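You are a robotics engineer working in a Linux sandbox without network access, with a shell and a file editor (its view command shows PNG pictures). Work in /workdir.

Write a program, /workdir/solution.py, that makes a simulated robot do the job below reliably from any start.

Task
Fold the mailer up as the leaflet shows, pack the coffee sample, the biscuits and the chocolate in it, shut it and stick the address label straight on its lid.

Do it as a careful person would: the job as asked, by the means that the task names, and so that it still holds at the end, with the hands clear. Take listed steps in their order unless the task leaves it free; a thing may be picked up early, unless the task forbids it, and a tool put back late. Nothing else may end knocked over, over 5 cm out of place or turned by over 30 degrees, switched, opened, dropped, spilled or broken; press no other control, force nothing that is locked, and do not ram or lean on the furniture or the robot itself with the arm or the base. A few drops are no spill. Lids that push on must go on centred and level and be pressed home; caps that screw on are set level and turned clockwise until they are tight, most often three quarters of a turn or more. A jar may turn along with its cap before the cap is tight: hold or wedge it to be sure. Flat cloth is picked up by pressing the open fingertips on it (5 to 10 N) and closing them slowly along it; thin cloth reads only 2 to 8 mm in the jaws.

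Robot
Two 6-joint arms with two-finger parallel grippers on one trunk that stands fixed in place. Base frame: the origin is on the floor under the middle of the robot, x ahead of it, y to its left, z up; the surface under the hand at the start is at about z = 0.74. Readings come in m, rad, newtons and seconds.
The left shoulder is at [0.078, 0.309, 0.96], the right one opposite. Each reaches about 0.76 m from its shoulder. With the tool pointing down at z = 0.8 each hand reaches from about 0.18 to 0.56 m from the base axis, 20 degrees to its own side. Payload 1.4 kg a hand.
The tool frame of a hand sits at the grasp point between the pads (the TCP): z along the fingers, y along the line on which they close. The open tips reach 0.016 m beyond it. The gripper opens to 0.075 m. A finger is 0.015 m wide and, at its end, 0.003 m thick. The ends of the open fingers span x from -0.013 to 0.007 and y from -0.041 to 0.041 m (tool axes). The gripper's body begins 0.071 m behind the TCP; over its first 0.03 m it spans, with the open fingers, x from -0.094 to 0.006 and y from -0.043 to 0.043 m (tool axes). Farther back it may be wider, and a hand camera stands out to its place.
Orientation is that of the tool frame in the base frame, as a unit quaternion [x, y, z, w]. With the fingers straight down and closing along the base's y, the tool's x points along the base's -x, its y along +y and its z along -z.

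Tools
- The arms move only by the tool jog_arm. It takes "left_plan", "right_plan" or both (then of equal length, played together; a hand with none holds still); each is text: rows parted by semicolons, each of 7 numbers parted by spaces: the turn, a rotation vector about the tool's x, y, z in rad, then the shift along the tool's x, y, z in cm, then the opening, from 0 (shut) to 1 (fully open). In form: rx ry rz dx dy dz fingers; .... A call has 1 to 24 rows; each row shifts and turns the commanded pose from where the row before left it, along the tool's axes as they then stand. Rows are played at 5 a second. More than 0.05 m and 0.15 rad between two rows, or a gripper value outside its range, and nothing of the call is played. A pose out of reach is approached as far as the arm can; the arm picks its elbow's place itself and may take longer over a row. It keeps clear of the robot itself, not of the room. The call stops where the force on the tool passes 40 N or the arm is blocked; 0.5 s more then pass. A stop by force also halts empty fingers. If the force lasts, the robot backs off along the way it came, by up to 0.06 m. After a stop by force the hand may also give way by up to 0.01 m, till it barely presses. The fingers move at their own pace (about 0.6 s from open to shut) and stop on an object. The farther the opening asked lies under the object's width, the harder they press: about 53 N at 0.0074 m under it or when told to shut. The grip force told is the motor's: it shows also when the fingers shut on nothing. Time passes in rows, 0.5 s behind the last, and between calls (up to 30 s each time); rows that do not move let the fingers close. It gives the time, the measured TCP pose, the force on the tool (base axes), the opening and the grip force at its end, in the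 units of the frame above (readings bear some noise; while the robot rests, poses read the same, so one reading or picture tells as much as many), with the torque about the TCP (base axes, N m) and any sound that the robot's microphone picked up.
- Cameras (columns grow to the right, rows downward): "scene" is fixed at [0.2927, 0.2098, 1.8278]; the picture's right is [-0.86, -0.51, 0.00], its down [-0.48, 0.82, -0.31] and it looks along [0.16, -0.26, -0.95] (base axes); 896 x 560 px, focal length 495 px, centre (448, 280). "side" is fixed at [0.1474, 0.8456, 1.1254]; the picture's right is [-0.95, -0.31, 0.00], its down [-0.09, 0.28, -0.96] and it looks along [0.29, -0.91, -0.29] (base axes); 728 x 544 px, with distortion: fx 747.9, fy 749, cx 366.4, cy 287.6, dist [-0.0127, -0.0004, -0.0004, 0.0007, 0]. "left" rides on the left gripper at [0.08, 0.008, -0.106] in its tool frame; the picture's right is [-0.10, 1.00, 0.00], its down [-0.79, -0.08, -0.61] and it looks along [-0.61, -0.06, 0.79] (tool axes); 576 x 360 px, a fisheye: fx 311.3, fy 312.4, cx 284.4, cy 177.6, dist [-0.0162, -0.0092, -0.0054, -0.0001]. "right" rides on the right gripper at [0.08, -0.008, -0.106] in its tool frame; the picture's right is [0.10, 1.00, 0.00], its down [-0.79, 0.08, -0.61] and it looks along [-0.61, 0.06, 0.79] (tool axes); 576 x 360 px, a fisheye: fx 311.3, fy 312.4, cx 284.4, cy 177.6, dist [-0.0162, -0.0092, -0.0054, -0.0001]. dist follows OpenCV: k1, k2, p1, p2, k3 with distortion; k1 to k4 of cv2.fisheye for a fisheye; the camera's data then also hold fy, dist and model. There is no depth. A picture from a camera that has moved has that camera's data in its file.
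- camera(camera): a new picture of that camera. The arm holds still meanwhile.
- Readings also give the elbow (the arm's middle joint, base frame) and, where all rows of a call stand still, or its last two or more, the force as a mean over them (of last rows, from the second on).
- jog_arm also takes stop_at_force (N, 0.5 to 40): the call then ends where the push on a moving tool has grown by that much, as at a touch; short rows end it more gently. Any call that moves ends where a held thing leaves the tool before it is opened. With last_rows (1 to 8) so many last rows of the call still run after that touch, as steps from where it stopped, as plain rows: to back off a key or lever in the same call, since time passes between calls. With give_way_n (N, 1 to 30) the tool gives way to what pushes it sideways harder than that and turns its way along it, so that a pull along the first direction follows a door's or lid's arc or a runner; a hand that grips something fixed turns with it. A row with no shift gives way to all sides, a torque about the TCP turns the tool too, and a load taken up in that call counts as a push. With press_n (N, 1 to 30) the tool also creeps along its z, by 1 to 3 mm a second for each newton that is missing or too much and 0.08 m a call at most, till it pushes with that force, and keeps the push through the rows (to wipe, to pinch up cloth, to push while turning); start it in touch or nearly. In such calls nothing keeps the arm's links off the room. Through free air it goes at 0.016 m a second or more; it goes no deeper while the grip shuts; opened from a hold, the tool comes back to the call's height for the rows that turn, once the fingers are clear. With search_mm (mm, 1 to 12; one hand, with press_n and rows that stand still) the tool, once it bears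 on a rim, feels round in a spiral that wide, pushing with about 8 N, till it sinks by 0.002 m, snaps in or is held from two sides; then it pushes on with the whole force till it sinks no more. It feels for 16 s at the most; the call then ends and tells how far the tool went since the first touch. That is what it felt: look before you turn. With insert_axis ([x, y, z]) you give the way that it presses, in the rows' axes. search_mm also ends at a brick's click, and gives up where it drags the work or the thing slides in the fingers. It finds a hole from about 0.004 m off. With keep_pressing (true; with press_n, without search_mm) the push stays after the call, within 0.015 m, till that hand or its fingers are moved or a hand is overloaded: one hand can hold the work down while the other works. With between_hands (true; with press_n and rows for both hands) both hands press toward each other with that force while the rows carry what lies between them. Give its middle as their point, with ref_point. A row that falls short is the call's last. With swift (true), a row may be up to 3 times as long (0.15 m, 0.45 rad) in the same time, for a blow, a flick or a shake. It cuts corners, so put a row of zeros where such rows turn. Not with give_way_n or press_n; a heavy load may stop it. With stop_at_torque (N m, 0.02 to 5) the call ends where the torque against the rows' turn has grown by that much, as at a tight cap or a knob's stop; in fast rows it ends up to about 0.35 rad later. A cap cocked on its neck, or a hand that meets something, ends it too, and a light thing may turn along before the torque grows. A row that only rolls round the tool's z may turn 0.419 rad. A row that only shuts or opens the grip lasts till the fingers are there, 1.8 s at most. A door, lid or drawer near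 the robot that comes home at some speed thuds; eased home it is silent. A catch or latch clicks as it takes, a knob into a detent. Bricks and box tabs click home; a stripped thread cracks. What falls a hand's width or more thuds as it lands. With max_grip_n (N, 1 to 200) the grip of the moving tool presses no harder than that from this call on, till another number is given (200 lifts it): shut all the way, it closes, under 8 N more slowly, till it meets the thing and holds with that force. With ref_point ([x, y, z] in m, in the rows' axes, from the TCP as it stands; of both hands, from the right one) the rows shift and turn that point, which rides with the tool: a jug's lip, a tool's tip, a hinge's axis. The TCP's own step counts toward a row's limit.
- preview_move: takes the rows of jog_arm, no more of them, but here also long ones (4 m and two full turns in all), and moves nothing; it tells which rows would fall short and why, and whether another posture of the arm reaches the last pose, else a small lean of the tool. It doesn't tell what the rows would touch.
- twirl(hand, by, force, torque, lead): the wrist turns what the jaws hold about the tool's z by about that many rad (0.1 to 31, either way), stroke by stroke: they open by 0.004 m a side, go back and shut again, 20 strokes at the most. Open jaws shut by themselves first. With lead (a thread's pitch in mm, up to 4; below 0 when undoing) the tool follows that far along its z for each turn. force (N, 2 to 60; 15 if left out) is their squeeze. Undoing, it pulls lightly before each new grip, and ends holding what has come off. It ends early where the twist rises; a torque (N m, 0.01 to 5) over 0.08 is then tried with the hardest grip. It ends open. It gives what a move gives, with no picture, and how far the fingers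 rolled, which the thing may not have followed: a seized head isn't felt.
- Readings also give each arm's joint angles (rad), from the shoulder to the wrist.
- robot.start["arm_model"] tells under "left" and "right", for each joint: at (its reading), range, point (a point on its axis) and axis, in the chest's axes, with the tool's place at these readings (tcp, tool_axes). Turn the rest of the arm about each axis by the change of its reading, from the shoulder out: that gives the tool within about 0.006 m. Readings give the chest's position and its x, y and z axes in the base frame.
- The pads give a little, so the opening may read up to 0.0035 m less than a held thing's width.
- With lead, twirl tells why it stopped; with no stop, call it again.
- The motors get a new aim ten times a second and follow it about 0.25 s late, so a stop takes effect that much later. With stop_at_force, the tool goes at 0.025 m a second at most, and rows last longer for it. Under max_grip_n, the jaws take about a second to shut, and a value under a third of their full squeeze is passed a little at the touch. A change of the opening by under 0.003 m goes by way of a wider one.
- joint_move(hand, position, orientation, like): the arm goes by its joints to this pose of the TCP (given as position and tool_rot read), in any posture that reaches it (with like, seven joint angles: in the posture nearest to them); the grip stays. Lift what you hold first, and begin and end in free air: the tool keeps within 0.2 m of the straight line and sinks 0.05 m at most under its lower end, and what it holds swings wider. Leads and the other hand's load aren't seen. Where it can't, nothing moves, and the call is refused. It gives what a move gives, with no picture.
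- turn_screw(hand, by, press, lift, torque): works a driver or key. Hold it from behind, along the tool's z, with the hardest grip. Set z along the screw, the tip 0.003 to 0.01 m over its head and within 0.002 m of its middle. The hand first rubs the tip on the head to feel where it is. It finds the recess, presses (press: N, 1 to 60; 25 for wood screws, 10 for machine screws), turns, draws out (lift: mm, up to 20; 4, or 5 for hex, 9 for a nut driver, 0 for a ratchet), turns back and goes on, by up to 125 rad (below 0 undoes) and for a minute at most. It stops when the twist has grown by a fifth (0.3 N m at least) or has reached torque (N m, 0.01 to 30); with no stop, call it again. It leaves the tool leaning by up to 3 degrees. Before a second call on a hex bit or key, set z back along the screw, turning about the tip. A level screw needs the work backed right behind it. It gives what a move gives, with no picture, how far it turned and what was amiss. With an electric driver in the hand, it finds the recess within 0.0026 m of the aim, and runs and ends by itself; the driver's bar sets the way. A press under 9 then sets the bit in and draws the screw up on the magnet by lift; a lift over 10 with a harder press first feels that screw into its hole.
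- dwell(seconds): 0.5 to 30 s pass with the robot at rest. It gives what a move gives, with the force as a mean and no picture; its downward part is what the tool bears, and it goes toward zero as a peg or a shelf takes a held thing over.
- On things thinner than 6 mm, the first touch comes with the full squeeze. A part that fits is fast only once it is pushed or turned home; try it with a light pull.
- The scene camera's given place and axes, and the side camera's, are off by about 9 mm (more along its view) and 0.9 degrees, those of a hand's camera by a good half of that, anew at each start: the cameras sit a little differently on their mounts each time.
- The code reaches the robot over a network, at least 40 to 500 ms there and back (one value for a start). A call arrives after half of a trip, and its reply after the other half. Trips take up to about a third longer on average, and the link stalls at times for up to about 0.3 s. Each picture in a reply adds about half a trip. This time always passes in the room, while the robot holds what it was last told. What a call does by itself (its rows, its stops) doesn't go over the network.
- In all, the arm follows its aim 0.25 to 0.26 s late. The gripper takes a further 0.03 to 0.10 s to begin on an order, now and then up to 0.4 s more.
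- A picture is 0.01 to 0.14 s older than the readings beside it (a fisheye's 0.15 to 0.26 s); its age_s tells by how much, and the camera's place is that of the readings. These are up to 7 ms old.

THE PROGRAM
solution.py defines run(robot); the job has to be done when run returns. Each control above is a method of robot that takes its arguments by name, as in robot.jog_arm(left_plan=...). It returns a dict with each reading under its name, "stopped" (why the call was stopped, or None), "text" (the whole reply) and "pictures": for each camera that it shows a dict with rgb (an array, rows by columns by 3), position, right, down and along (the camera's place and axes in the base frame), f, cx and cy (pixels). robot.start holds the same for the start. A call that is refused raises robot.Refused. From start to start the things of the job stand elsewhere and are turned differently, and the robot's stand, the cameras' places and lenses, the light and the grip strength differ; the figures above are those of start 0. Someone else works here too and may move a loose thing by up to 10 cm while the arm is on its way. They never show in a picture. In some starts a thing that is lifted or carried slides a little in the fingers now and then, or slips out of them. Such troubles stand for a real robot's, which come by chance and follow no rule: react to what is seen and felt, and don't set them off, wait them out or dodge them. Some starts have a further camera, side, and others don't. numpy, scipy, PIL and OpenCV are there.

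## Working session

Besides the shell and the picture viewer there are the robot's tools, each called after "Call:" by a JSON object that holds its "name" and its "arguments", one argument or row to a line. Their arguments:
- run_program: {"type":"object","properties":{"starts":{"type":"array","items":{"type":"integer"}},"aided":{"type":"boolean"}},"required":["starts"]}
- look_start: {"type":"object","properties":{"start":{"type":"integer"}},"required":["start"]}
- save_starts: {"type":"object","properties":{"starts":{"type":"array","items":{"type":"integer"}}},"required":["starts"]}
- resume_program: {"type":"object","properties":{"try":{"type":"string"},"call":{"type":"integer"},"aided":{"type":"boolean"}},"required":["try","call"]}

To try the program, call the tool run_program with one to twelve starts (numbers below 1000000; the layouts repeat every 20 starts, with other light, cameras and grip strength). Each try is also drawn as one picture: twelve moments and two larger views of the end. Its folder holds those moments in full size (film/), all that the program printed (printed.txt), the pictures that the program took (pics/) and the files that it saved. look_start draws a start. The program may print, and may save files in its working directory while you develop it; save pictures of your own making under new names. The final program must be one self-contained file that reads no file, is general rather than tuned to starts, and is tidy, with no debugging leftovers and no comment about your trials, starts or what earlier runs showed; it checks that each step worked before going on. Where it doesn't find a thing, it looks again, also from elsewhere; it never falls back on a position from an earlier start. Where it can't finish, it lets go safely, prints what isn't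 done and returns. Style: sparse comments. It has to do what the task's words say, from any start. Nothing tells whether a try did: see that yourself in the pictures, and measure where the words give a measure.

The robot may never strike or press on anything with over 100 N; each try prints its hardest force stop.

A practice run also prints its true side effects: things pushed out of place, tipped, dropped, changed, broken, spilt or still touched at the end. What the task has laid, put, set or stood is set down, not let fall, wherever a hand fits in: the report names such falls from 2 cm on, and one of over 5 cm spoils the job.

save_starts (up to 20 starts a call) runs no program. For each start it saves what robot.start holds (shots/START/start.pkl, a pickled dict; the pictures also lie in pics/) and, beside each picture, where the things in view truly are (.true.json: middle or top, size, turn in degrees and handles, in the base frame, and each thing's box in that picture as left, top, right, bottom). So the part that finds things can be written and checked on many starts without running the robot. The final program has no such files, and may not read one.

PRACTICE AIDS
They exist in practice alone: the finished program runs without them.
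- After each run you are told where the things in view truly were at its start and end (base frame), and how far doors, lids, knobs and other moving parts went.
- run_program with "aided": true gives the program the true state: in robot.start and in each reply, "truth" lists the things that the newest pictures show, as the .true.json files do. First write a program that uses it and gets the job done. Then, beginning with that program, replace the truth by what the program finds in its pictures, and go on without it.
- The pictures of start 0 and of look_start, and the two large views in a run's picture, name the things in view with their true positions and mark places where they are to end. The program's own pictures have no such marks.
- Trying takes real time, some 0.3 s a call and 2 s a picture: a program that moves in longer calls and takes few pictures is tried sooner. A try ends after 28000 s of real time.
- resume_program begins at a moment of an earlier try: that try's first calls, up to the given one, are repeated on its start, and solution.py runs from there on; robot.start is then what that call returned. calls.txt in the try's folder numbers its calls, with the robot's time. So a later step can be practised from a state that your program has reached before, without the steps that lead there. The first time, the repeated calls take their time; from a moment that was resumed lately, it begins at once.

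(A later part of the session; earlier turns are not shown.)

```bash
cd /workdir; cat src/core.py src/model.py src/rig.py
```

```text
import copy
import itertools
import re
from dataclasses import dataclass, replace

import numpy as np
import cv2
from scipy.spatial.distance import cdist
from scipy.spatial.transform import Rotation as Rot

HANDS = ("left", "right")
UP = np.array([0.0, 0.0, 1.0])
DOWN = np.diag([-1.0, 1.0, -1.0])


def vec(*a):
    return np.array(a, float)


def unit(v):
    return np.asarray(v, float) / np.linalg.norm(v)


def dot(a, b):
    return (a * b).sum(-1)


def rot(axis, deg):
    return Rot.from_rotvec(unit(axis) * np.radians(deg)).as_matrix()


def rz(deg):
    return rot(UP, deg)


def pose(p, R=np.eye(3)):
    T = np.zeros((*np.broadcast_shapes(np.shape(p)[:-1], R.shape[:-2]), 4, 4))
    T[..., :3, :3], T[..., :3, 3], T[..., 3, 3] = R, p, 1
    return T


def inv(T):
    return pose(-T[:3, :3].T @ T[:3, 3], T[:3, :3].T)


def apply(T, p):
    return np.asarray(p, float) @ T[:3, :3].T + T[:3, 3]


def rotvec(R):
    return Rot.from_matrix(R).as_rotvec()


def twist(x):
    return pose(x[:3], Rot.from_rotvec(x[3:6]).as_matrix())


def blend(A, B, s):
    w = rotvec(A[:3, :3].T @ B[:3, :3])
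    return pose(A[:3, 3] + s * (B[:3, 3] - A[:3, 3]), A[:3, :3] @ Rot.from_rotvec(s * w).as_matrix())


def gap(A, B):
    return np.linalg.norm(A[:3, 3] - B[:3, 3]), np.linalg.norm(rotvec(A[:3, :3].T @ B[:3, :3]))


def distance(A, B):
    """How far apart two frames put things near them."""
    return np.dot(gap(A, B), (1, 0.12))


def wrap(deg, period=360.0):
    return (deg + period / 2) % period - period / 2


class Chain:
    """Kinematics of one arm; the dummy third joint is left out."""

    def __init__(self, model, chest):
        keep = [0, 1, 3, 4, 5, 6]
        self.q0 = np.array(model["at"])[keep]
        self.lo, self.hi = np.array(model["range"])[keep].T
        self.point = np.array(model["point"])[keep] + chest
        self.axis = np.array([unit(model["axis"][k]) for k in keep])
        self.T0 = pose(np.array(model["tcp"]) + chest, Rot.from_matrix(np.array(model["tool_axes"]).T).as_matrix())

    def frames(self, q):
        Rs = Rot.from_rotvec(self.axis * (q - self.q0)[:, None]).as_matrix()
        T, points, axes = np.eye(4), [], []
        for R, p, a in zip(Rs, self.point, self.axis):
            points.append(T[:3, :3] @ p + T[:3, 3])
            axes.append(T[:3, :3] @ a)
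            T = T @ pose(p - R @ p, R)
        return T @ self.T0, np.array(points), np.array(axes)

    def fk(self, q):
        q = np.asarray(q)
        T = self.T0
        for k in range(5, -1, -1):
            R = Rot.from_rotvec(np.outer(q[..., k] - self.q0[k], self.axis[k])).as_matrix()
            T = pose(self.point[k] - R @ self.point[k], R) @ T
        return T.reshape(*q.shape[:-1], 4, 4)

    def solve(self, goal):
        """For tool poses: joint angles (elbow up), their margin to the limits, and points along the arm."""
        R = goal[..., :3, :3]
        x, z = R[..., 0], R[..., 2]
        root = vec(*self.point[0, :2], self.point[1, 2])
        w = goal[..., :3, 3] - R @ vec(0.044, 0, 0.1665) - root
        yaw = np.arctan2(w[..., 1], w[..., 0])
        out = np.stack([np.cos(yaw), np.sin(yaw), 0 * yaw], -1)
        across = np.cross(UP, out)
        pitch = np.arctan2(-z[..., 2], dot(z, out))
        link = out * np.cos(pitch)[..., None] - UP * np.sin(pitch)[..., None]
        fore_end = w - 0.074 * link
        r, h = dot(fore_end, out) - 0.02, fore_end[..., 2]
        upper, fore, span = 0.264, 0.2522, np.hypot(r, h)
        bend = np.arccos(np.clip((span ** 2 - upper ** 2 - fore ** 2) / (2 * upper * fore), -1, 1))
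        q2 = np.arctan2(r, h) - np.arctan2(fore * np.sin(bend), upper + fore * np.cos(bend))
        q3 = bend + 0.24
        front = np.cross(across, link)
        roll = np.arctan2(dot(np.cross(front, x), z), dot(front, x))
        side = self.axis[0, 2]
        swing = np.pi / 2 - side * np.arcsin(np.clip(dot(z, across), -1, 1))
        q = np.stack([side * yaw, q2, q3, pitch + np.pi / 2 - q2 - q3, swing, side * roll], -1)
        margin = np.minimum(np.minimum(q - self.lo, self.hi - q).min(-1), (upper + fore - 0.008 - span) * 10)
        elbow = out * (0.02 + upper * np.sin(q2))[..., None] + UP * (upper * np.cos(q2))[..., None]
        limb = [elbow + s * (fore_end - elbow) for s in np.linspace(0, 1, 6)]
        limb += [w, w - 0.06 * front, fore_end - 0.045 * front + 0.02 * link, 0.7 * elbow, 0.4 * elbow]
        return q, margin, root + np.stack(limb, -2)

    def ik(self, goal):
        return self.solve(goal)[:2]


class Camera:
    def __init__(self, pic):
        self.rgb = pic.get("rgb")
        R = np.array([pic["right"], pic["down"], pic["along"]], float).T
        self.T = pose(pic["position"], Rot.from_matrix(R).as_matrix())
        self.f = vec(pic["f"], pic.get("fy", pic["f"]))
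        self.c = vec(pic["cx"], pic["cy"])
        self.model = pic.get("model")
        self.dist = np.array(pic.get("dist", np.zeros(5)), float)

    def pixels(self, local):
        x = local[..., :2]
        if self.model == "fisheye":
            r = np.linalg.norm(x, axis=-1) + 1e-12
            t = np.arctan2(r, local[..., 2])
            k, t2 = self.dist, np.minimum(t * t, 2.0)
            x = x * (t * (1 + t2 * (k[0] + t2 * (k[1] + t2 * (k[2] + t2 * k[3])))) / r)[..., None]
        else:
            x = x / np.maximum(local[..., 2:], 1e-6)
            r2 = np.minimum((x * x).sum(-1, keepdims=True), 2.0)
            x = x * (1 + r2 * (self.dist[0] + r2 * self.dist[1]))
        return x * self.f + self.c

    def project(self, points, T=None):
        return self.pixels(apply(inv(self.T if T is None else T), points))

    def rays(self, px):
        x = (np.asarray(px, float) - self.c) / self.f
        r = np.linalg.norm(x, axis=-1, keepdims=True) + 1e-12
        t, k = r.copy(), self.dist
        for _ in range(8):
            t2 = t * t
            t = r / (1 + t2 * (k[0] + t2 * (k[1] + (t2 * (k[2] + t2 * k[3]) if self.model == "fisheye" else 0))))
        if self.model != "fisheye":
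            t = np.arctan(t)
        return np.concatenate([x / r * np.sin(t), np.cos(t)], -1)


# The mailer's frame: origin in the middle of its floor panel, x toward the lid, y to the left.
TABLE = 0.74
HALF = 0.0015
SIDES = {"left": 1, "right": -1}
LABEL, FEEDER, BOARD = (0.085, 0.06, 0.0), (0.118, 0.12, 0.075), (0.29, 0.16, 0.008)
LEAFLET = (0.297, 0.42, 0.004)
LEANING = pose(0 * UP, rot((0, -1, 0), 62)) @ pose((LEAFLET[0] / 2, 0, 0))
PACKS = {"coffee sample": (0.1, 0.056, 0.017), "biscuits": (0.09, 0.052, 0.016), "chocolate": (0.085, 0.045, 0.016)}
ROLLED = (89.6, 80.5, 99.0)


def side_parts(side):
    return [f"{side} {part}" for part in ("outer", "top", "inner")]


def opposite(side):
    return HANDS[side == "left"]


def mirrored(half):
    return half + [(u, -v) for u, v in half[::-1]]


def build_panels():
    """name: (parent, point on the crease, direction away from the crease, outline), in mm on the flat blank."""
    P = {"floor": (None, (0, 0), (1, 0), mirrored([(-59, 93.2), (59, 93.2)]))}
    P["front"] = ("floor", (-59, 0), (-1, 0), mirrored([(-129, 90), (-59, 90)]))
    P["back"] = ("floor", (59, 0), (1, 0), mirrored([(59, 90), (130.2, 90)]))
    P["lid"] = ("back", (130.2, 0), (1, 0), mirrored([(130.2, 81.5), (243.5, 81.5)]))
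    P["tuck"] = ("lid", (243.5, 0), (1, 0), mirrored([(243.5, 77), (288, 77), (297, 74.5), (303.5, 68), (306, 59)]))
    for side, s in SIDES.items():
        def add(name, parent, v, outline):
            P[f"{side} {name}"] = (parent, (0, s * v), (0, s), [(a, s * b) for a, b in outline])
        ear = [(62.5, 90), (127, 90), (127, 119), (111, 144), (62.5, 144)]
        add("front ear", "front", 90, [(-a, b) for a, b in ear])
        add("back ear", "back", 90, ear)
        add("outer", "floor", 93.2, [(-59, 93.2), (59, 93.2), (59, 164.3), (-59, 164.3)])
        add("top", f"{side} outer", 164.3, [(-55.5, 164.3), (55.5, 164.3), (55.5, 171.3), (-55.5, 171.3)])
        add("inner", f"{side} top", 171.3, [(-55.5, 171.3), (55.5, 171.3), (52, 239), (-52, 239)])
        add("wing", "lid", 81.5, [(132, 81.5), (238, 81.5), (215, 143), (183, 143), (166, 132), (151, 118), (139, 101)])
    panels = {}
    for name, (parent, at, away, outline) in P.items():
        pts = np.array(outline, float) / 1000
        if cv2.contourArea(pts.astype(np.float32), True) < 0:
            pts = pts[::-1]
        panels[name] = (parent, vec(*at, 0) / 1000, np.cross(vec(*away, 0), UP), pts)
    return panels


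PANELS = build_panels()
NAMES = list(PANELS)


def fold(angles):
    """Pose of each panel in the mailer's frame for the given crease angles in degrees."""
    out = {}
    for name, (parent, at, axis, _) in PANELS.items():
        T = out[parent] if parent else np.eye(4)
        if angles.get(name):
            R = cv2.Rodrigues(axis * np.radians(angles[name]))[0]
            T = T @ pose(at - R @ at, R)
        out[name] = T
    return np.array(list(out.values()))


def outline_samples(spacing=0.004):
    index, points, normals = [], [], []
    for k, (_, _, _, pts) in enumerate(PANELS.values()):
        for a, b in zip(pts, np.roll(pts, -1, 0)):
            n = max(1, int(np.linalg.norm(b - a) / spacing))
            for s in (np.arange(n) + 0.5) / n:
                p = a + s * (b - a)
                notch = p[0] < -0.12 and abs(p[1]) < 0.014
                tab = abs(p[1]) > 0.235 and 0.016 < abs(p[0]) < 0.046
                if not (notch or tab):
                    index.append(k), points.append((*p, 0)), normals.append(unit((b[1] - a[1], a[0] - b[0], 0)))
    return np.array(index), np.array(points), np.array(normals)


RIM_PANEL, RIM, RIM_OUT = outline_samples()


def cast(placed, origin, rays):
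    """Distance to, and index of, the first panel that each ray meets (-1 for none)."""
    depth, first = np.full(len(rays), np.inf), np.full(len(rays), -1)
    for k, (T, (_, _, _, pts)) in enumerate(zip(placed, PANELS.values())):
        o, d = apply(inv(T), origin), rays @ T[:3, :3]
        edge = np.roll(pts, -1, 0) - pts
        out = np.c_[edge[:, 1], -edge[:, 0]]
        for z in (-HALF, 0, HALF):
            t = (z - o[2]) / np.where(np.abs(d[:, 2]) < 1e-9, 1e-9, d[:, 2])
            hit = (t > 0) & (t < depth) & ((o[:2] + t[:, None] * d[:, :2]) @ out.T <= (pts * out).sum(1)).all(1)
            depth[hit], first[hit] = t[hit], k
    return depth, first


def rim_points(placed, panel=RIM_PANEL, local=RIM):
    return np.einsum("nij,nj->ni", placed[panel, :3, :3], local) + placed[panel, :3, 3]


class Failed(Exception):
    pass


TIP = vec(0, 0, 0.016)
OPEN = 0.075
FRICTION = np.radians([0.3, 0.72, 0.58, 0.46, 0.4, 0.47])
STIFFNESS = vec(75, 75, 75, 12, 12, 10)
FLEX = np.radians([0, 0.06, 0.04, 0.45, 0.5, 0])
# Calibration of an arm: joint offsets, shift and tilt of its base, shift and turn of its camera, wrist flex.
CAL_SIGMA = np.r_[[0.012, 0.02, 0.02, 0.04, 0.04, 0.06], [0.01] * 3, [0.008] * 3, [0.004] * 3, [0.007] * 3, [0.003] * 2]


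def tool(web, lean=0.0, toward=None):
    """Fingers down with their webs at one heading, then leant to point toward another (degrees)."""
    toward = web if toward is None else toward
    return rot(rz(toward)[:, 1], -lean) @ rz(web) @ DOWN


def at_tip(p, R, tip=TIP):
    return pose(np.asarray(p, float) - R @ tip, R)


@dataclass
class Step:
    """A true pose of the tool, the force to exert there, the opening, and the speed of the way to it."""
    pose: np.ndarray
    push: tuple = (0, 0, 0)
    width: float = None
    speed: float = None


class Arm:
    def __init__(self, name, start):
        self.name, self.side = name, SIDES[name]
        self.chain = Chain(start["arm_model"][name], np.array(start["chest position"]))
        self.cal, self.load = np.zeros(len(CAL_SIGMA)), np.zeros((0, 4))
        self.holding = self.leaving = None
        self.take(start)
        self.grip = min(1.0, self.width / OPEN)
        self.rebase()

    def take(self, reply):
        self.read = pose(reply[self.name + "_position"], Rot.from_quat(reply[self.name + "_tool_rot"]).as_matrix())
        self.q = self.chain.ik(self.read)[0]
        self.width = reply[self.name + "_grip_width"]
        self.force = np.array(reply[self.name + "_force"])

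    def rebase(self, sent=None):
        self.sent, self.aim, self.lead, self.push = self.read if sent is None else sent, self.read, np.zeros(6), np.zeros(3)

    def error(self, q, cal=None):
        """The motion that takes the tool from where it is read to where it is."""
        cal = self.cal if cal is None else cal
        T, pts, axes = self.chain.frames(q)
        masses = np.array([(pts[1] + pts[2]) / 2, (pts[2] + pts[3]) / 2, pts[3], apply(T, (-0.04, 0, -0.11))])
        lever = masses[None] - pts[:, None]
        torque = 9.81 * (lever[..., 0] * axes[:, None, 1] - lever[..., 1] * axes[:, None, 0])
        load = (torque * vec(1.4, 1.0, 0.5, 1.0) * (np.arange(6)[:, None] <= vec(1, 2, 3, 5))).sum(1)
        flex = FLEX + np.r_[0, 0, 0, cal[18:20], 0]
        base = pose(pts[0]) @ twist(cal[6:12]) @ pose(-pts[0])
        return base @ self.chain.fk(q + cal[:6] + flex * load) @ inv(T)

    def true(self, read):
        return self.error(self.chain.ik(read)[0]) @ read

    def as_read(self, goal):
        read = goal
        for _ in range(4):
            read = inv(self.error(self.chain.ik(read)[0])) @ goal
        return read

    @property
    def pose(self):
        return self.true(self.read)

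    @property
    def goal(self):
        return self.true(self.aim)

    @property
    def tip(self):
        return apply(self.pose, TIP)

    def room(self, goal):
        return self.chain.ik(self.as_read(goal))[1]

    def row(self, aim, lead, grip):
        """The command for a pose as read, with the joints led on by their friction and by the push."""
        q = self.chain.ik(aim)[0]
        T, points, axes = self.chain.frames(q)
        load = np.cross(axes, apply(T, TIP) - points) @ self.push / STIFFNESS
        self.aim, self.lead, self.grip = aim, lead, grip
        return self.chain.fk(q + lead + load) @ inv(T) @ aim, grip


def plans(arms, rows):
    """The arguments of a call for rows that hold a commanded pose and an opening for each arm."""
    out = {}
    for arm, column in zip(arms, zip(*rows)):
        poses = [arm.sent] + [T for T, _ in column]
        steps = [inv(A) @ B for A, B in zip(poses, poses[1:])]
        numbers = [[*rotvec(T[:3, :3]), *T[:3, 3] * 100, grip] for T, (_, grip) in zip(steps, column)]
        out[arm.name + "_plan"] = ";".join(" ".join("%.5f" % x for x in row) for row in numbers)
    return out


class Rig:
    """Both arms and the cameras. Without a robot it only pretends to move, for rehearsals."""

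    def __init__(self, robot):
        self.robot = robot
        self.arms = {name: Arm(name, robot.start) for name in HANDS}
        self.left, self.right = self.arms["left"], self.arms["right"]
        self.scene_cal = np.zeros(6)
        self.heard = ""

    def other(self, arm):
        return self.left if arm is self.right else self.right

    def play(self, commands, carrying=False, **options):
        """Plays lists of commanded poses and openings. Returns whether they ended at a touch that was asked for."""
        if self.robot is None:
            for arm in commands:
                arm.read, arm.width = arm.aim, arm.grip * OPEN
            return False
        todo, spare = list(zip(*commands.values())), 0 if carrying else 4
        while todo:
            rows, sent = [], [a.sent for a in commands]
            while todo and len(rows) < 24:
                parts = int((np.array([gap(S, T) for S, (T, _) in zip(sent, todo[0])]) / (0.048, 0.145)).max()) + 1
                rows.append([(blend(S, T, 1 / parts), grip) for S, (T, grip) in zip(sent, todo[0])])
                sent = [T for T, _ in rows[-1]]
                todo = todo[parts == 1:]
            # A row that falls short would shift all later ones unnoticed.
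            short = re.findall(r"fall short: row (\d+)", self.robot.preview_move(**plans(commands, rows))["text"])
            rows = rows[:min(map(int, short)) - 1] if short else rows
            stopped = None
            if rows:
                reply = self.robot.jog_arm(**plans(commands, rows), **options)
                self.heard, stopped = self.heard + reply["text"], reply["stopped"]
                for arm, (T, _) in zip(commands, rows[-1]):
                    arm.sent = T
                for arm in self.arms.values():
                    arm.take(reply)
            if stopped and "left the tool" in stopped and spare and not short:
                spare -= 1
                others = {a: (a.sent, a.grip) for a in self.arms.values() if a not in commands}
                for arm in self.arms.values():
                    arm.sent = arm.read
                near = np.argmin([sum(gap(a.read, T)[0] for a, (T, _) in zip(commands, row)) for row in rows])
                todo = [(*row, *others.values()) for row in rows[near:] + todo]
                commands = [*commands, *others]
            elif stopped or short:
                for arm in self.arms.values() if stopped else commands:
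                    arm.rebase(None if stopped else arm.sent)
                if stopped and "stop_at_force" in options and "left the tool" not in stopped:
                    return True
                raise Failed(f"a move ended early: {stopped or 'the arm has no room'}")
        return False

    def move(self, paths, speed=0.16, spin=24.0, settle=False, **options):
        """Takes the arms together through their lists of steps or true poses."""
        paths = {a: [s if isinstance(s, Step) else Step(s) for s in (p if isinstance(p, list) else [p])] for a, p in paths.items()}
        marks = {a: [(a.aim, a.push, a.grip)] for a in paths}
        for k in range(max(map(len, paths.values()))):
            legs, n = {}, 1
            for a, path in paths.items():
                step, (aim, push, grip) = path[min(k, len(path) - 1)], marks[a][-1]
                goal = a.as_read(step.pose)
                legs[a] = aim, goal, push, np.array(step.push, float), grip if step.width is None else step.width / OPEN
                shift, turn = gap(aim, goal)
                n = max(n, 5 * shift / (step.speed or speed), 5 * np.degrees(turn) / spin, np.abs(step.push - push).max() / 4)
            n = int(np.ceil(n - 0.1))
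            for a, (aim, goal, push, force, grip) in legs.items():
                marks[a] += [(blend(aim, goal, s), push + s * (force - push), grip) for s in np.arange(1, n + 1) / n]
        joints = {a: a.chain.ik(np.array([m[0] for m in marks[a]])) for a in paths}
        for a, (_, room) in joints.items():
            if room[1:].min() < min(0.01, room[0] - 0.005):
                raise Failed(f"the {a.name} arm cannot reach {np.round(marks[a][-1][0][:3, 3], 3)}")
        rows = {a: [] for a in paths}
        for a, (q, _) in joints.items():
            for (aim, a.push, grip), change in zip(marks[a][1:], np.diff(q, axis=0)):
                rows[a].append(a.row(aim, np.clip(a.lead + 6 * change, -FRICTION, FRICTION), grip))
        stopped = self.play(rows, **options)
        if settle and not stopped:
            self.settle(*paths)
        return stopped

    def settle(self, *arms, within=0.0008):
        """Takes up what friction has left between the aim and the reading."""
        for _ in range(4):
            rows = {}
            for a in arms:
                shift, turn = gap(a.aim, a.read)
                if shift > within or turn > 0.008:
                    miss = a.chain.ik(a.aim)[0] - a.q
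                    pulling = miss * (a.lead + miss) > 0.5 * FRICTION * np.abs(miss)
                    lead = np.where(pulling, a.lead + miss, 0.8 * FRICTION * np.sign(miss))
                    lead = np.clip(np.where(np.abs(miss) > 0.0012, lead, a.lead), -3 * FRICTION, 3 * FRICTION)
                    rows[a] = [a.row(a.aim, lead, a.grip)]
            if not rows:
                return
            self.play(rows)

    def set_width(self, arm, width, **options):
        return self.play({arm: [arm.row(arm.aim, arm.lead, width / OPEN)]}, **options)

    def wait(self, seconds):
        if self.robot:
            self.robot.dwell(seconds=seconds)

    def grip(self, arm, least, most):
        """Shuts the fingers and makes sure that they hold something of that width."""
        self.set_width(arm, 0)
        note("  gripped", arm.name, arm.width * 1e3) if self.robot else None
        if self.robot and not least <= arm.width <= most:
            raise Failed(f"the {arm.name} hand missed its grip")

    def look(self, arm=None):
        """A picture from a hand or the scene camera, placed where the camera truly is."""
        name = arm.name if arm else "scene"
        view = View(self.robot.camera(camera=name)["pictures"][name])
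        view.told, view.hand = view.T, arm and arm.name
        if arm:
            view.q, view.tool, view.width = arm.q, arm.read, arm.width
        view.T, balls = self.placed(view), []
        for each in self.arms.values():
            _, _, centres, radii = arm_balls(each, each.read, each.width)
            balls.append(np.c_[apply(each.error(each.q), centres), radii])
        view.prepare(np.concatenate(balls))
        return view

    def placed(self, view, cal=None):
        if view.hand is None:
            return view.told @ twist(self.scene_cal if cal is None else cal)
        arm = self.arms[view.hand]
        cal = arm.cal if cal is None else cal
        return arm.error(view.q, cal) @ view.told @ twist(cal[12:18])
```

```bash
cd /workdir; cat src/space.py src/job.py
```

```text
LIMB_RADII = vec(50, 42, 40, 38, 36, 43, 41, 42, 33, 42, 42) / 1000
REACH = vec(0.45, 0.45, 0.35, 0.27, 0.2, 0.1)
FINGER = np.array([(5, 14, 1.8), (-3, 14, 1.8), (4.5, 6, 2.7), (-9, 6, 2.5), (3.5, -3, 3.6), (-16, -2, 3), (-6, -4, 3.4),
                   (2.5, -12, 4.6), (-23, -10, 3.6), (-10, -15, 4.6), (1.5, -22, 5.8), (-31, -18, 4.2), (-15, -27, 6),
                   (0, -34, 7.2), (-39, -27, 5), (-25, -40, 7.5), (-1.5, -47, 8.7), (-48, -35, 5.5), (-58, -43, 6),
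                   (-3, -61, 10), (-23, -60, 10), (-44, -57, 10), (-70, -52, 7), (-85, -60, 9)]) / 1000
BODY = np.array([(x, y, -84, 13) for x in (-14, -44, -74) for y in (-31, 0, 31)]
                + [(-44, 0, -110, 30), (-44, 0, -138, 30), (-80, 0, -105, 14), (0, 0, -123, 7), (16, 0, -123, 7),
                   (32, 0, -123, 7), (48, 0, -123, 7), (64, 0, -123, 7), (87, 0, -116, 19)]) / 1000


def hand_balls(width, side):
    """The hand as balls (x, y, z, radius) in its tool frame; those nearest the fingertips come first."""
    fingers = [(x, s * (width / 2 + r), z, r) for x, z, r in FINGER for s in (1, -1)]
    body = BODY.copy()
    body[-1, 1] = side * 0.008
    return np.r_[fingers, body]


def arm_balls(arm, tools, width):
    """Joint angles, their margin, and the balls of hand and arm, for tool poses as they are read."""
    q, margin, limb = arm.chain.solve(tools)
    hand = np.r_[hand_balls(width, arm.side), arm.load]
    centres = np.einsum("...ij,kj->...ki", tools[..., :3, :3], hand[:, :3]) + tools[..., None, :3, 3]
    return q, margin, np.concatenate([centres, limb], -2), np.r_[hand[:, 3], LIMB_RADII]


def block(name, frame, outline, half, margin):
    """A convex prism about the plane z = 0 of a frame: its side planes, its middle plane, half its height."""
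    edge = np.roll(outline, -1, 0) - outline
    out = np.c_[edge[:, 1], -edge[:, 0]] / np.linalg.norm(edge, axis=1, keepdims=True)
    sides = np.c_[out, 0 * out[:, 0], -dot(out, outline)][np.argsort(-dot(edge, edge))]
    planes = np.r_[np.resize(sides, (8, 4)), [(0, 0, 1, 0)]] @ inv(frame)
    return name, planes, half, margin


def cuboid(name, frame, size, margin):
    return block(name, frame, rectangle(*size[:2]), size[2] / 2, margin)


def card_blocks(frame, angles, margin=0.005):
    return [block(name, frame @ T, PANELS[name][3], HALF, margin) for name, T in zip(NAMES, fold(angles))]


TABLE_BLOCK = cuboid("table", pose((0.5, 0, TABLE - 0.1)), (2, 3, 0.2), 0.008)
BEAM_BLOCK = cuboid("beam", pose((0, 0, 0.66)), (0.32, 3, 0.4), 0.012)


def block_gaps(blocks, points):
    planes, half = np.array([b[1] for b in blocks], np.float32), np.array([b[2] for b in blocks], np.float32)
    flat = points.reshape(-1, 3).astype(np.float32)
    d = (planes[..., :3].reshape(-1, 3) @ flat.T).reshape(len(blocks), 9, -1) + planes[..., 3:]
    side, up = d[:, :8].max(1), np.abs(d[:, 8]) - half[:, None]
    gaps = np.hypot(np.maximum(side, 0), np.maximum(up, 0)) + np.minimum(np.maximum(side, up), 0)
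    return gaps.reshape(len(blocks), *points.shape[:-1])


class Clearance:
    """Tells by how much poses of one arm lack room, with the other arm at the given steps."""

    def __init__(self, arm, other, steps):
        self.arm = arm
        read, true, radii = [np.full((1, 3), 9.0)], [np.full((1, 3), 9.0)], [[0]]
        for step in steps:
            T = other.as_read(step.pose)
            _, _, centres, r = arm_balls(other, T, other.width if step.width is None else step.width)
            read.append(centres), true.append(apply(step.pose @ inv(T), centres)), radii.append(r)
        self.others, self.other_radii = (np.concatenate(read), np.concatenate(true)), np.concatenate(radii)

    def lack(self, reads, error, width, blocks, tip=None, push=(0, 0, 0)):
        """Shortfall in m for each kind of obstacle; things may come close near the touching point, tip."""
        q, room, centres, radii = arm_balls(self.arm, reads, width)
        true = np.einsum("...ij,...kj->...ki", error[..., :3, :3], centres) + error[..., None, :3, 3]
        need = np.array([b[3] for b in blocks])[:, None] + 0 * radii
        if tip is not None:
            hand = hand_balls(width, self.arm.side)
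            need[:, :len(hand)] = np.minimum(need[:, :len(hand)], 0.1 * np.linalg.norm(hand[:, :3] - tip, axis=1) - 0.004)
        rows = [*(need[:, None] + radii - block_gaps(blocks, true)).max(-1)]
        rows.append((BEAM_BLOCK[3] + radii - np.minimum(*block_gaps([BEAM_BLOCK], np.array([centres, true]))[0])).max(-1))
        near = 0 * rows[0] - 1
        for mine, theirs in zip((centres + vec(0.005, 0.005, 0) * push, true), self.others):
            d = cdist(mine.reshape(-1, 3), theirs) - self.other_radii
            near = np.maximum(near, (0.01 + radii - d.min(1).reshape(len(reads), -1)).max(-1))
        return np.array(rows + [near, (0.07 - room) / 5]), q


@dataclass
class Touch:
    """Where a point of the hand is to be, with the hand's preferred turn and how far that may give (degrees)."""
    at: np.ndarray
    turn: np.ndarray
    blocks: list
    tip: np.ndarray
    width: float
    give: tuple
    push: tuple = (0, 0, 0)
    speed: float = None
    angles: dict = None


def fit_path(clearance, touches, supple=15.0):
    """Steps through the touches with the turns of the hand that have room and change least; and what room lacks."""
    arm = clearance.arm
    spans = np.max([t.give for t in touches], 0)
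    grid = np.stack(np.meshgrid(*[np.linspace(-1, 1, 9 if s > 20 else 5) if s else [0] for s in spans]), -1).reshape(-1, 3)
    total, trail, last = 0, [], None
    for t in touches:
        tilt = grid * t.give
        R = Rot.from_euler("z", tilt[:, 2:], True).as_matrix() @ t.turn @ Rot.from_euler("xy", tilt[:, :2], True).as_matrix()
        poses = pose(t.at - R @ t.tip, R)
        error = arm.error(arm.chain.ik(at_tip(t.at, t.turn, t.tip))[0])
        lack, q = clearance.lack(inv(error) @ poses, error, t.width, t.blocks, t.tip, t.push)
        cost = (grid ** 2).sum(1) + (np.maximum(lack, 0) / 0.001).sum(0) + ((np.maximum(lack, 0) / 0.002) ** 2).sum(0)
        cost += ((np.clip(lack + 0.012, 0, 0.012) / 0.012) ** 2).sum(0)
        back = None
        if last is not None:
            change = total[:, None] + cdist(last[0], tilt, "sqeuclidean") / supple ** 2 + 100 * (cdist(last[1], q, "chebyshev") > 1.6)
            back, total = change.argmin(0), change.min(0)
        total, last = total + cost, (tilt, q)
        trail.append((t, poses, lack, back, tilt))
    k, steps, worst = total.argmin(), [], (0, "")
    for t, poses, lack, back, tilt in trail[::-1]:
        steps.insert(0, Step(poses[k], t.push, t.width, t.speed))
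        names = [b[0] for b in t.blocks] + ["beam", "other arm", "reach"]
        worst = max(worst, (lack[:, k].max(), names[lack[:, k].argmax()]))
        trace(t, tilt[k], lack[:, k], names)
        k = None if back is None else back[k]
    return steps, worst


def find_way(clearance, goal, width, blocks):
    """True poses along a free way of the arm to a goal, or None."""
    arm, rng = clearance.arm, np.random.default_rng(0)
    ends = np.array([arm.aim, arm.as_read(goal)])
    qs = arm.chain.ik(ends)[0]
    errors = np.array([arm.error(q) for q in qs])

    def lacking(q):
        reads = arm.chain.fk(q)
        far = cdist(q, qs)
        share = far[:, 0] / (far.sum(1) + 1e-9)
        error = errors[0] + share[:, None, None] * (errors[1] - errors[0])
        return np.max([clearance.lack(reads, error, w, blocks)[0] for w in {width, arm.grip * OPEN}], 0), far

    allowed = np.maximum(lacking(qs)[0], 0) + 0.001

    def free(q):
        lack, far = lacking(q)
        return (lack <= (allowed[:, None] * np.clip(2 - far / 0.15, 0, 1)).max(-1)).all(0)

    def advance(a, b):
        """The farthest point that is reached on the line from a to b."""
        line = np.linspace(a, b, 2 + int(np.abs((b - a) * REACH).sum() / 0.012))
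        for k in range(0, len(line), 16):
            ok = free(line[k:k + 16])
            if not ok.all():
                return line[max(0, k + ok.argmin() - 2)]
        return b

    trees, route = ([[qs[0]]], [[qs[1]]]), list(qs) if np.allclose(advance(*qs), qs[1]) else None
    for k in range(0 if route else 500):
        size, T = rng.random() * min(0.5 + k / 40, 1.3), blend(*ends, rng.choice([k % 2, k % 2, 0.25, 0.5, 0.75]))
        T = pose(T[:3, 3] + size * rng.normal((-0.02, arm.side * 0.03, 0.1), 0.07), Rot.from_rotvec(size * rng.normal(0, 0.2, 3)).as_matrix() @ T[:3, :3])
        q, halves = np.clip(arm.chain.ik(T)[0], arm.chain.lo + 0.1, arm.chain.hi - 0.1), [None, None]
        for side in (k % 2, 1 - k % 2):
            branch = min(trees[side], key=lambda b: np.linalg.norm((b[-1] - q) * REACH) + 0.01 * len(b))
            q = advance(branch[-1], q)
            halves[side] = branch + [q]
            if not np.allclose(q, branch[-1]):
                trees[side].append(halves[side])
        if np.allclose(halves[0][-1], halves[1][-1]):
            nodes, route = halves[0] + halves[1][-2::-1], [qs[0]]
            while len(nodes) > 1:
                far = next(j for j in range(len(nodes) - 1, 0, -1) if j == 1 or np.allclose(advance(nodes[0], nodes[j]), nodes[j]))
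                nodes = nodes[far:]
                route.append(nodes[0])
            break
    if route is None:
        return None
    legs = [np.linspace(a, b, 2 + int(max(np.abs(b - a).max() / 0.14, np.linalg.norm((b - a) * REACH) / 0.04)))[1:] for a, b in zip(route, route[1:])]
    return [arm.true(T) for T in arm.chain.fk(np.concatenate(legs))[:-1]] + [goal]


def pad(turn, width, side):
    """The end of the inner pad of that finger which stands toward the given direction."""
    return vec(0.001, np.sign(turn[:, 1] @ side) * width / 2, 0.016)


class Bench:
    """What is known of the table, and the ways of bringing a hand to work on it."""

    def __init__(self, rig, frame):
        self.rig, self.frame, self.angles = rig, frame, dict.fromkeys(NAMES, 0.0)
        self.things, self.packs, self.stowed, self.label = {}, {}, [], None
        self.views, self.lack = [], 0.0

    def observe(self, *parts, hands=HANDS):
        """Looks where the mailer is and how the given parts stand. Returns how far it has moved."""
        if self.rig.robot is None:
            return 0.0
        for _ in range(2):
            self.views = [self.rig.look()] + [self.rig.look(self.rig.arms[hand]) for hand in hands]
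            frame, angles, agree, seen = self.track(parts)
            if agree > max(60, 0.5 * seen):
                moved, self.frame, self.angles = distance(frame, self.frame), frame, angles
                return moved
            hands = HANDS
        raise Failed("the mailer is not seen clearly")

    def track(self, parts):
        return track(self.views, self.frame, self.angles, parts)

    def survey(self, views):
        """Notes the packs, the label and what else stands on the table."""
        for view in views:
            if "board" not in self.things or not view.hand:
                board = find_solid(view, view.evidence("board"), BOARD, TABLE + BOARD[2] / 2, (0.5, 0), (0.25, 0.55), range(0, 180, 4))
                if board is not None:
                    self.things["board"] = cuboid("board", board, BOARD, 0.006)
            for name in PACKS:
                if name not in self.stowed and (name not in self.packs or not view.hand):
                    self.see_pack(view, name)
            if self.label is None or not view.hand:
                self.see_label(view)
            if not view.hand:
                leaflet = find_leaflet(view)
                if leaflet is not None:
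                    self.things["leaflet"] = cuboid("leaflet", leaflet @ LEANING, LEAFLET, 0.015)
                for k, outline in enumerate(find_clutter(view)):
                    self.things[k] = block("clutter", pose((0, 0, TABLE + 0.03)), outline, 0.03, 0.005)

    def see_pack(self, view, name, **where):
        frame = find_pack(view, name, TABLE + BOARD[2], **where)
        if frame is not None:
            on_board = "board" in self.things and block_gaps([self.things["board"]], frame[:3, 3] * (1, 1, 0) + TABLE * UP)[0] < 0.005
            bottom = self.bed_height(name) if self.inside(frame) else TABLE + on_board * BOARD[2]
            if abs(bottom - TABLE - BOARD[2]) > 0.002:
                frame = find_pack(view, name, bottom, frame[:2, 3], (0.05, 0.05))
        if frame is not None:
            self.packs[name] = frame
        return frame is not None

    def see_label(self, view, **where):
        frame = find_label(view, **where)
        if frame is not None:
            self.label = frame
            self.things["feeder"] = cuboid("feeder", frame @ pose((0.041, 0, -FEEDER[2] / 2)), FEEDER, 0.012)
        return frame is not None

    def inside(self, frame):
        return self.angles["left inner"] > 80 and (np.abs(apply(inv(self.frame), frame[:3, 3])[:2]) < (0.059, 0.085)).all()

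    def bed_height(self, name):
        return TABLE + 2 * HALF + sum(PACKS[other][2] for other in self.stowed if other != name)

    def blocks(self, angles={}, without=(), margin=0.005, frame=None):
        card = card_blocks(self.frame if frame is None else frame, {**self.angles, **angles}, margin)
        packs = [cuboid(name, T, PACKS[name], margin) for name, T in self.packs.items()]
        return [TABLE_BLOCK, *(b for b in [*self.things.values(), *card, *packs] if b[0] not in without)]

    def touch(self, at, turn, tip=TIP, width=0.0, give=(0, 0, 0), push=(0, 0, 0), speed=None, angles={}, without=(), frame=None):
        """A touch given in the mailer's frame."""
        T = self.frame if frame is None else frame
        return Touch(apply(T, at), T[:3, :3] @ turn, self.blocks(angles, without, frame=frame), vec(*tip), width, give, T[:3, :3] @ push, speed, angles)

    def touch_at(self, frame, at, turn, **options):
        """A touch given in another frame than the mailer's."""
        T = inv(self.frame) @ frame
        return self.touch(apply(T, at), T[:3, :3] @ turn, **options)

    def on(self, name, point, angles={}):
        """Where a point of the flat blank (mm) lies once the creases are bent."""
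        return apply(fold({**self.angles, **angles})[NAMES.index(name)], vec(*point) / 1000)

    def clearance(self, arm, steps=None):
        other = self.rig.other(arm)
        return Clearance(arm, other, ([Step(other.goal)] if other.holding else []) if steps is None else steps)

    def plan(self, arm, choices, others=None, supple=15.0, limit=0.007):
        """The steps of the first choice of touches that has room, else of the one that lacks least."""
        best, clearance = None, self.clearance(arm, others)
        for k, touches in enumerate(choices):
            steps, (lack, what) = fit_path(clearance, touches, supple)
            if best is None or lack < best[0]:
                best, self.planned = (lack, what, steps, k), touches
            if lack < 0.002:
                break
        note("  plan", sys._getframe(1).f_code.co_name, sys._getframe(2).f_code.co_name, arm.name, "lack %.1f" % (best[0] * 1e3), best[1], "choice", best[3]) if VERBOSE or self.rig.robot and best[0] > 0.002 else None
        if best[0] > limit:
            raise Failed(f"the {arm.name} hand has no room ({best[1]})")
        self.lack = max(self.lack, best[0])
        return best[2]

    def choose(self, task, options):
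        """The first option with which a rehearsal of the task finds room, else the one with which it lacks least."""
        best, failure = None, Failed("there is no room on the table")
        for k, option in enumerate(options):
            twin = copy.deepcopy(self, {id(self.rig.robot): None, id(self.views): []})
            twin.lack = 0.0
            try:
                task(twin, *option)
            except Failed as e:
                failure = e
                note("   option", k, show(option), e) if VERBOSE else None
                continue
            if best is None or twin.lack + 0.0002 * k < best[0]:
                best = twin.lack + 0.0002 * k, option, k
            if best[0] < 0.002 + 0.0004 * k:
                break
        if best is None:
            raise failure
        note(" chose", task.__name__, best[2], show(best[1]), "lack %.1f" % (best[0] * 1e3)) if self.rig.robot or VERBOSE else None
        return best[1]

    def perform(self, task, options):
        return task(self, *self.choose(task, options))

    def until(self, done, act, what, parts=(), tries=3):
        """Repeats an act until a look at the given parts shows its result; starts afresh after a mishap."""
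        why = "it did not take"
        for _ in range(tries):
            if done():
                return
            try:
                act()
                self.observe(*parts)
            except Failed as e:
                if self.rig.robot is None:
                    raise
                why = e
                note("MISHAP", what, e)
                self.clear()
                self.observe(*parts)
        if not done():
            raise Failed(f"{what} ({why})")

    def go(self, arm, step, settle=True, ahead=()):
        """Takes a hand to a step by a free way, and the other hand out of the way of that and the steps ahead."""
        step, other = step if isinstance(step, Step) else Step(step), self.rig.other(arm)
        self.let_go(arm)
        width = arm.grip * OPEN if step.width is None else step.width
        if not other.holding and gap(other.goal, parked(other))[0] > 0.02 and ahead is not None:
            reads = other.aim[None]
            if self.clearance(other, [step, *ahead]).lack(reads, other.error(other.q)[None], other.width, [TABLE_BLOCK])[0][-2] > -0.01:
                self.park(other)
        way = [step.pose]
        if self.rig.robot:
            way = find_way(self.clearance(arm, [Step(other.goal)]), step.pose, width, self.blocks(margin=0.012))
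            if way is None:
                raise Failed(f"the {arm.name} hand has no free way")
            self.rig.move({arm: [Step(T, width=width) for T in way]}, speed=0.22, spin=32, settle=settle)
        else:
            self.rig.play({arm: [arm.row(arm.as_read(step.pose), arm.lead, width / OPEN)]})

    def park(self, arm):
        if gap(arm.goal, parked(arm))[0] > 0.02:
            self.go(arm, parked(arm), settle=False, ahead=None)

    def approach(self, arm, choices, look=None, **options):
        """Plans and goes to the first step; anew, if the work is then seen to lie elsewhere. Returns the other steps."""
        look, moved = look or (lambda: self.observe(hands=[arm.name])), 1.0
        for _ in range(5):
            steps = self.plan(arm, choices(), **options)
            self.go(arm, steps[0], ahead=steps[1:])
            if moved < 0.008 or self.rig.other(arm).holding:
                return steps[1:]
            moved = look()
            if moved < 0.001:
                return steps[1:]
        raise Failed("the work does not lie still")

    def work(self, arm, choices, spots, force=20):
        """Like approach, with the other hand pressing the mailer down at one of the spots (u, v, opening)."""
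        other, moved = self.rig.other(arm), 1.0
        for _ in range(5):
            steps = self.plan(arm, choices(), [])
            swept = list({b[1].tobytes(): b for t in self.planned for b in self.blocks(t.angles) + self.blocks()}.values())
            if other.holding and any(np.linalg.norm(apply(inv(self.frame), other.tip)[:2] - s[:2]) < 0.012 for s in spots):
                T = other.holding.pose
                stay = Touch(apply(T, TIP), T[:3, :3], swept, TIP, other.holding.width, (0, 0, 0))
                if fit_path(self.clearance(other, steps), [stay])[1][0] < 0.004:
                    self.go(arm, steps[0])
                    return steps[1:]

            def touches(u, v, width, web):
                path = [self.touch((u, v, z), tool(web, 10), TIP, width, (0, 40, 80)) for z in (0.03, 0.005)]
                return [path[0], replace(path[1], blocks=swept)]

            outward = self.outward(other)
            above, down = self.plan(other, [touches(*spot, outward + turn) for spot in spots for turn in (0, 10)], steps, 0.1)
            self.let_go(other)
            self.go(arm, steps[0])
            self.go(other, above, ahead=None)
            if moved < 0.008 or (moved := self.observe()) < 0.001:
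                self.press(other, down, TABLE + 2 * HALF, force)
                return steps[1:]
        raise Failed("the mailer does not lie still")

    def outward(self, arm):
        """The heading, in the mailer's frame, in which an arm reaches for it."""
        return heading(self.frame[:3, :3].T @ (self.frame[:3, 3] - arm.chain.point[0]))

    def press(self, arm, step, height, force):
        ends = apply(step.pose, [(x, 0, 0.016) for x in (-0.0055, 0.0065)])
        T = pose((height - ends[:, 2].min()) * UP) @ step.pose
        self.rig.move({arm: [Step(pose(0.004 * UP) @ T, speed=0.05), Step(T, -3 * UP, speed=0.007), Step(T, -force * UP)]})
        arm.holding = step

    def pinch(self, arm, steps, least=0.001, most=0.005):
        """Goes on to a grip on the card; the hand will later leave the way it came."""
        arm.holding = Step(arm.goal, width=steps[0].width)
        self.rig.move({arm: steps[0]}, speed=0.08)
        self.rig.settle(arm, within=0.0015)
        arm.leaving = inv(arm.goal) @ arm.holding.pose
        self.rig.grip(arm, least, most)

    def let_go(self, arm):
        if arm.holding:
            self.rig.move({arm: arm.goal})
            if arm.leaving is not None:
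                self.rig.set_width(arm, min(arm.holding.width, 0.035), max_grip_n=200)
            away = pose(0.025 * UP) @ arm.goal if arm.leaving is None else arm.goal @ arm.leaving
            arm.holding = arm.leaving = None
            self.rig.move({arm: away}, speed=0.09)

    def clear(self):
        """Lets go, and takes both hands out of the way."""
        for arm in sorted(self.rig.arms.values(), key=lambda a: a.holding is not None):
            self.let_go(arm)
            self.park(arm)
```

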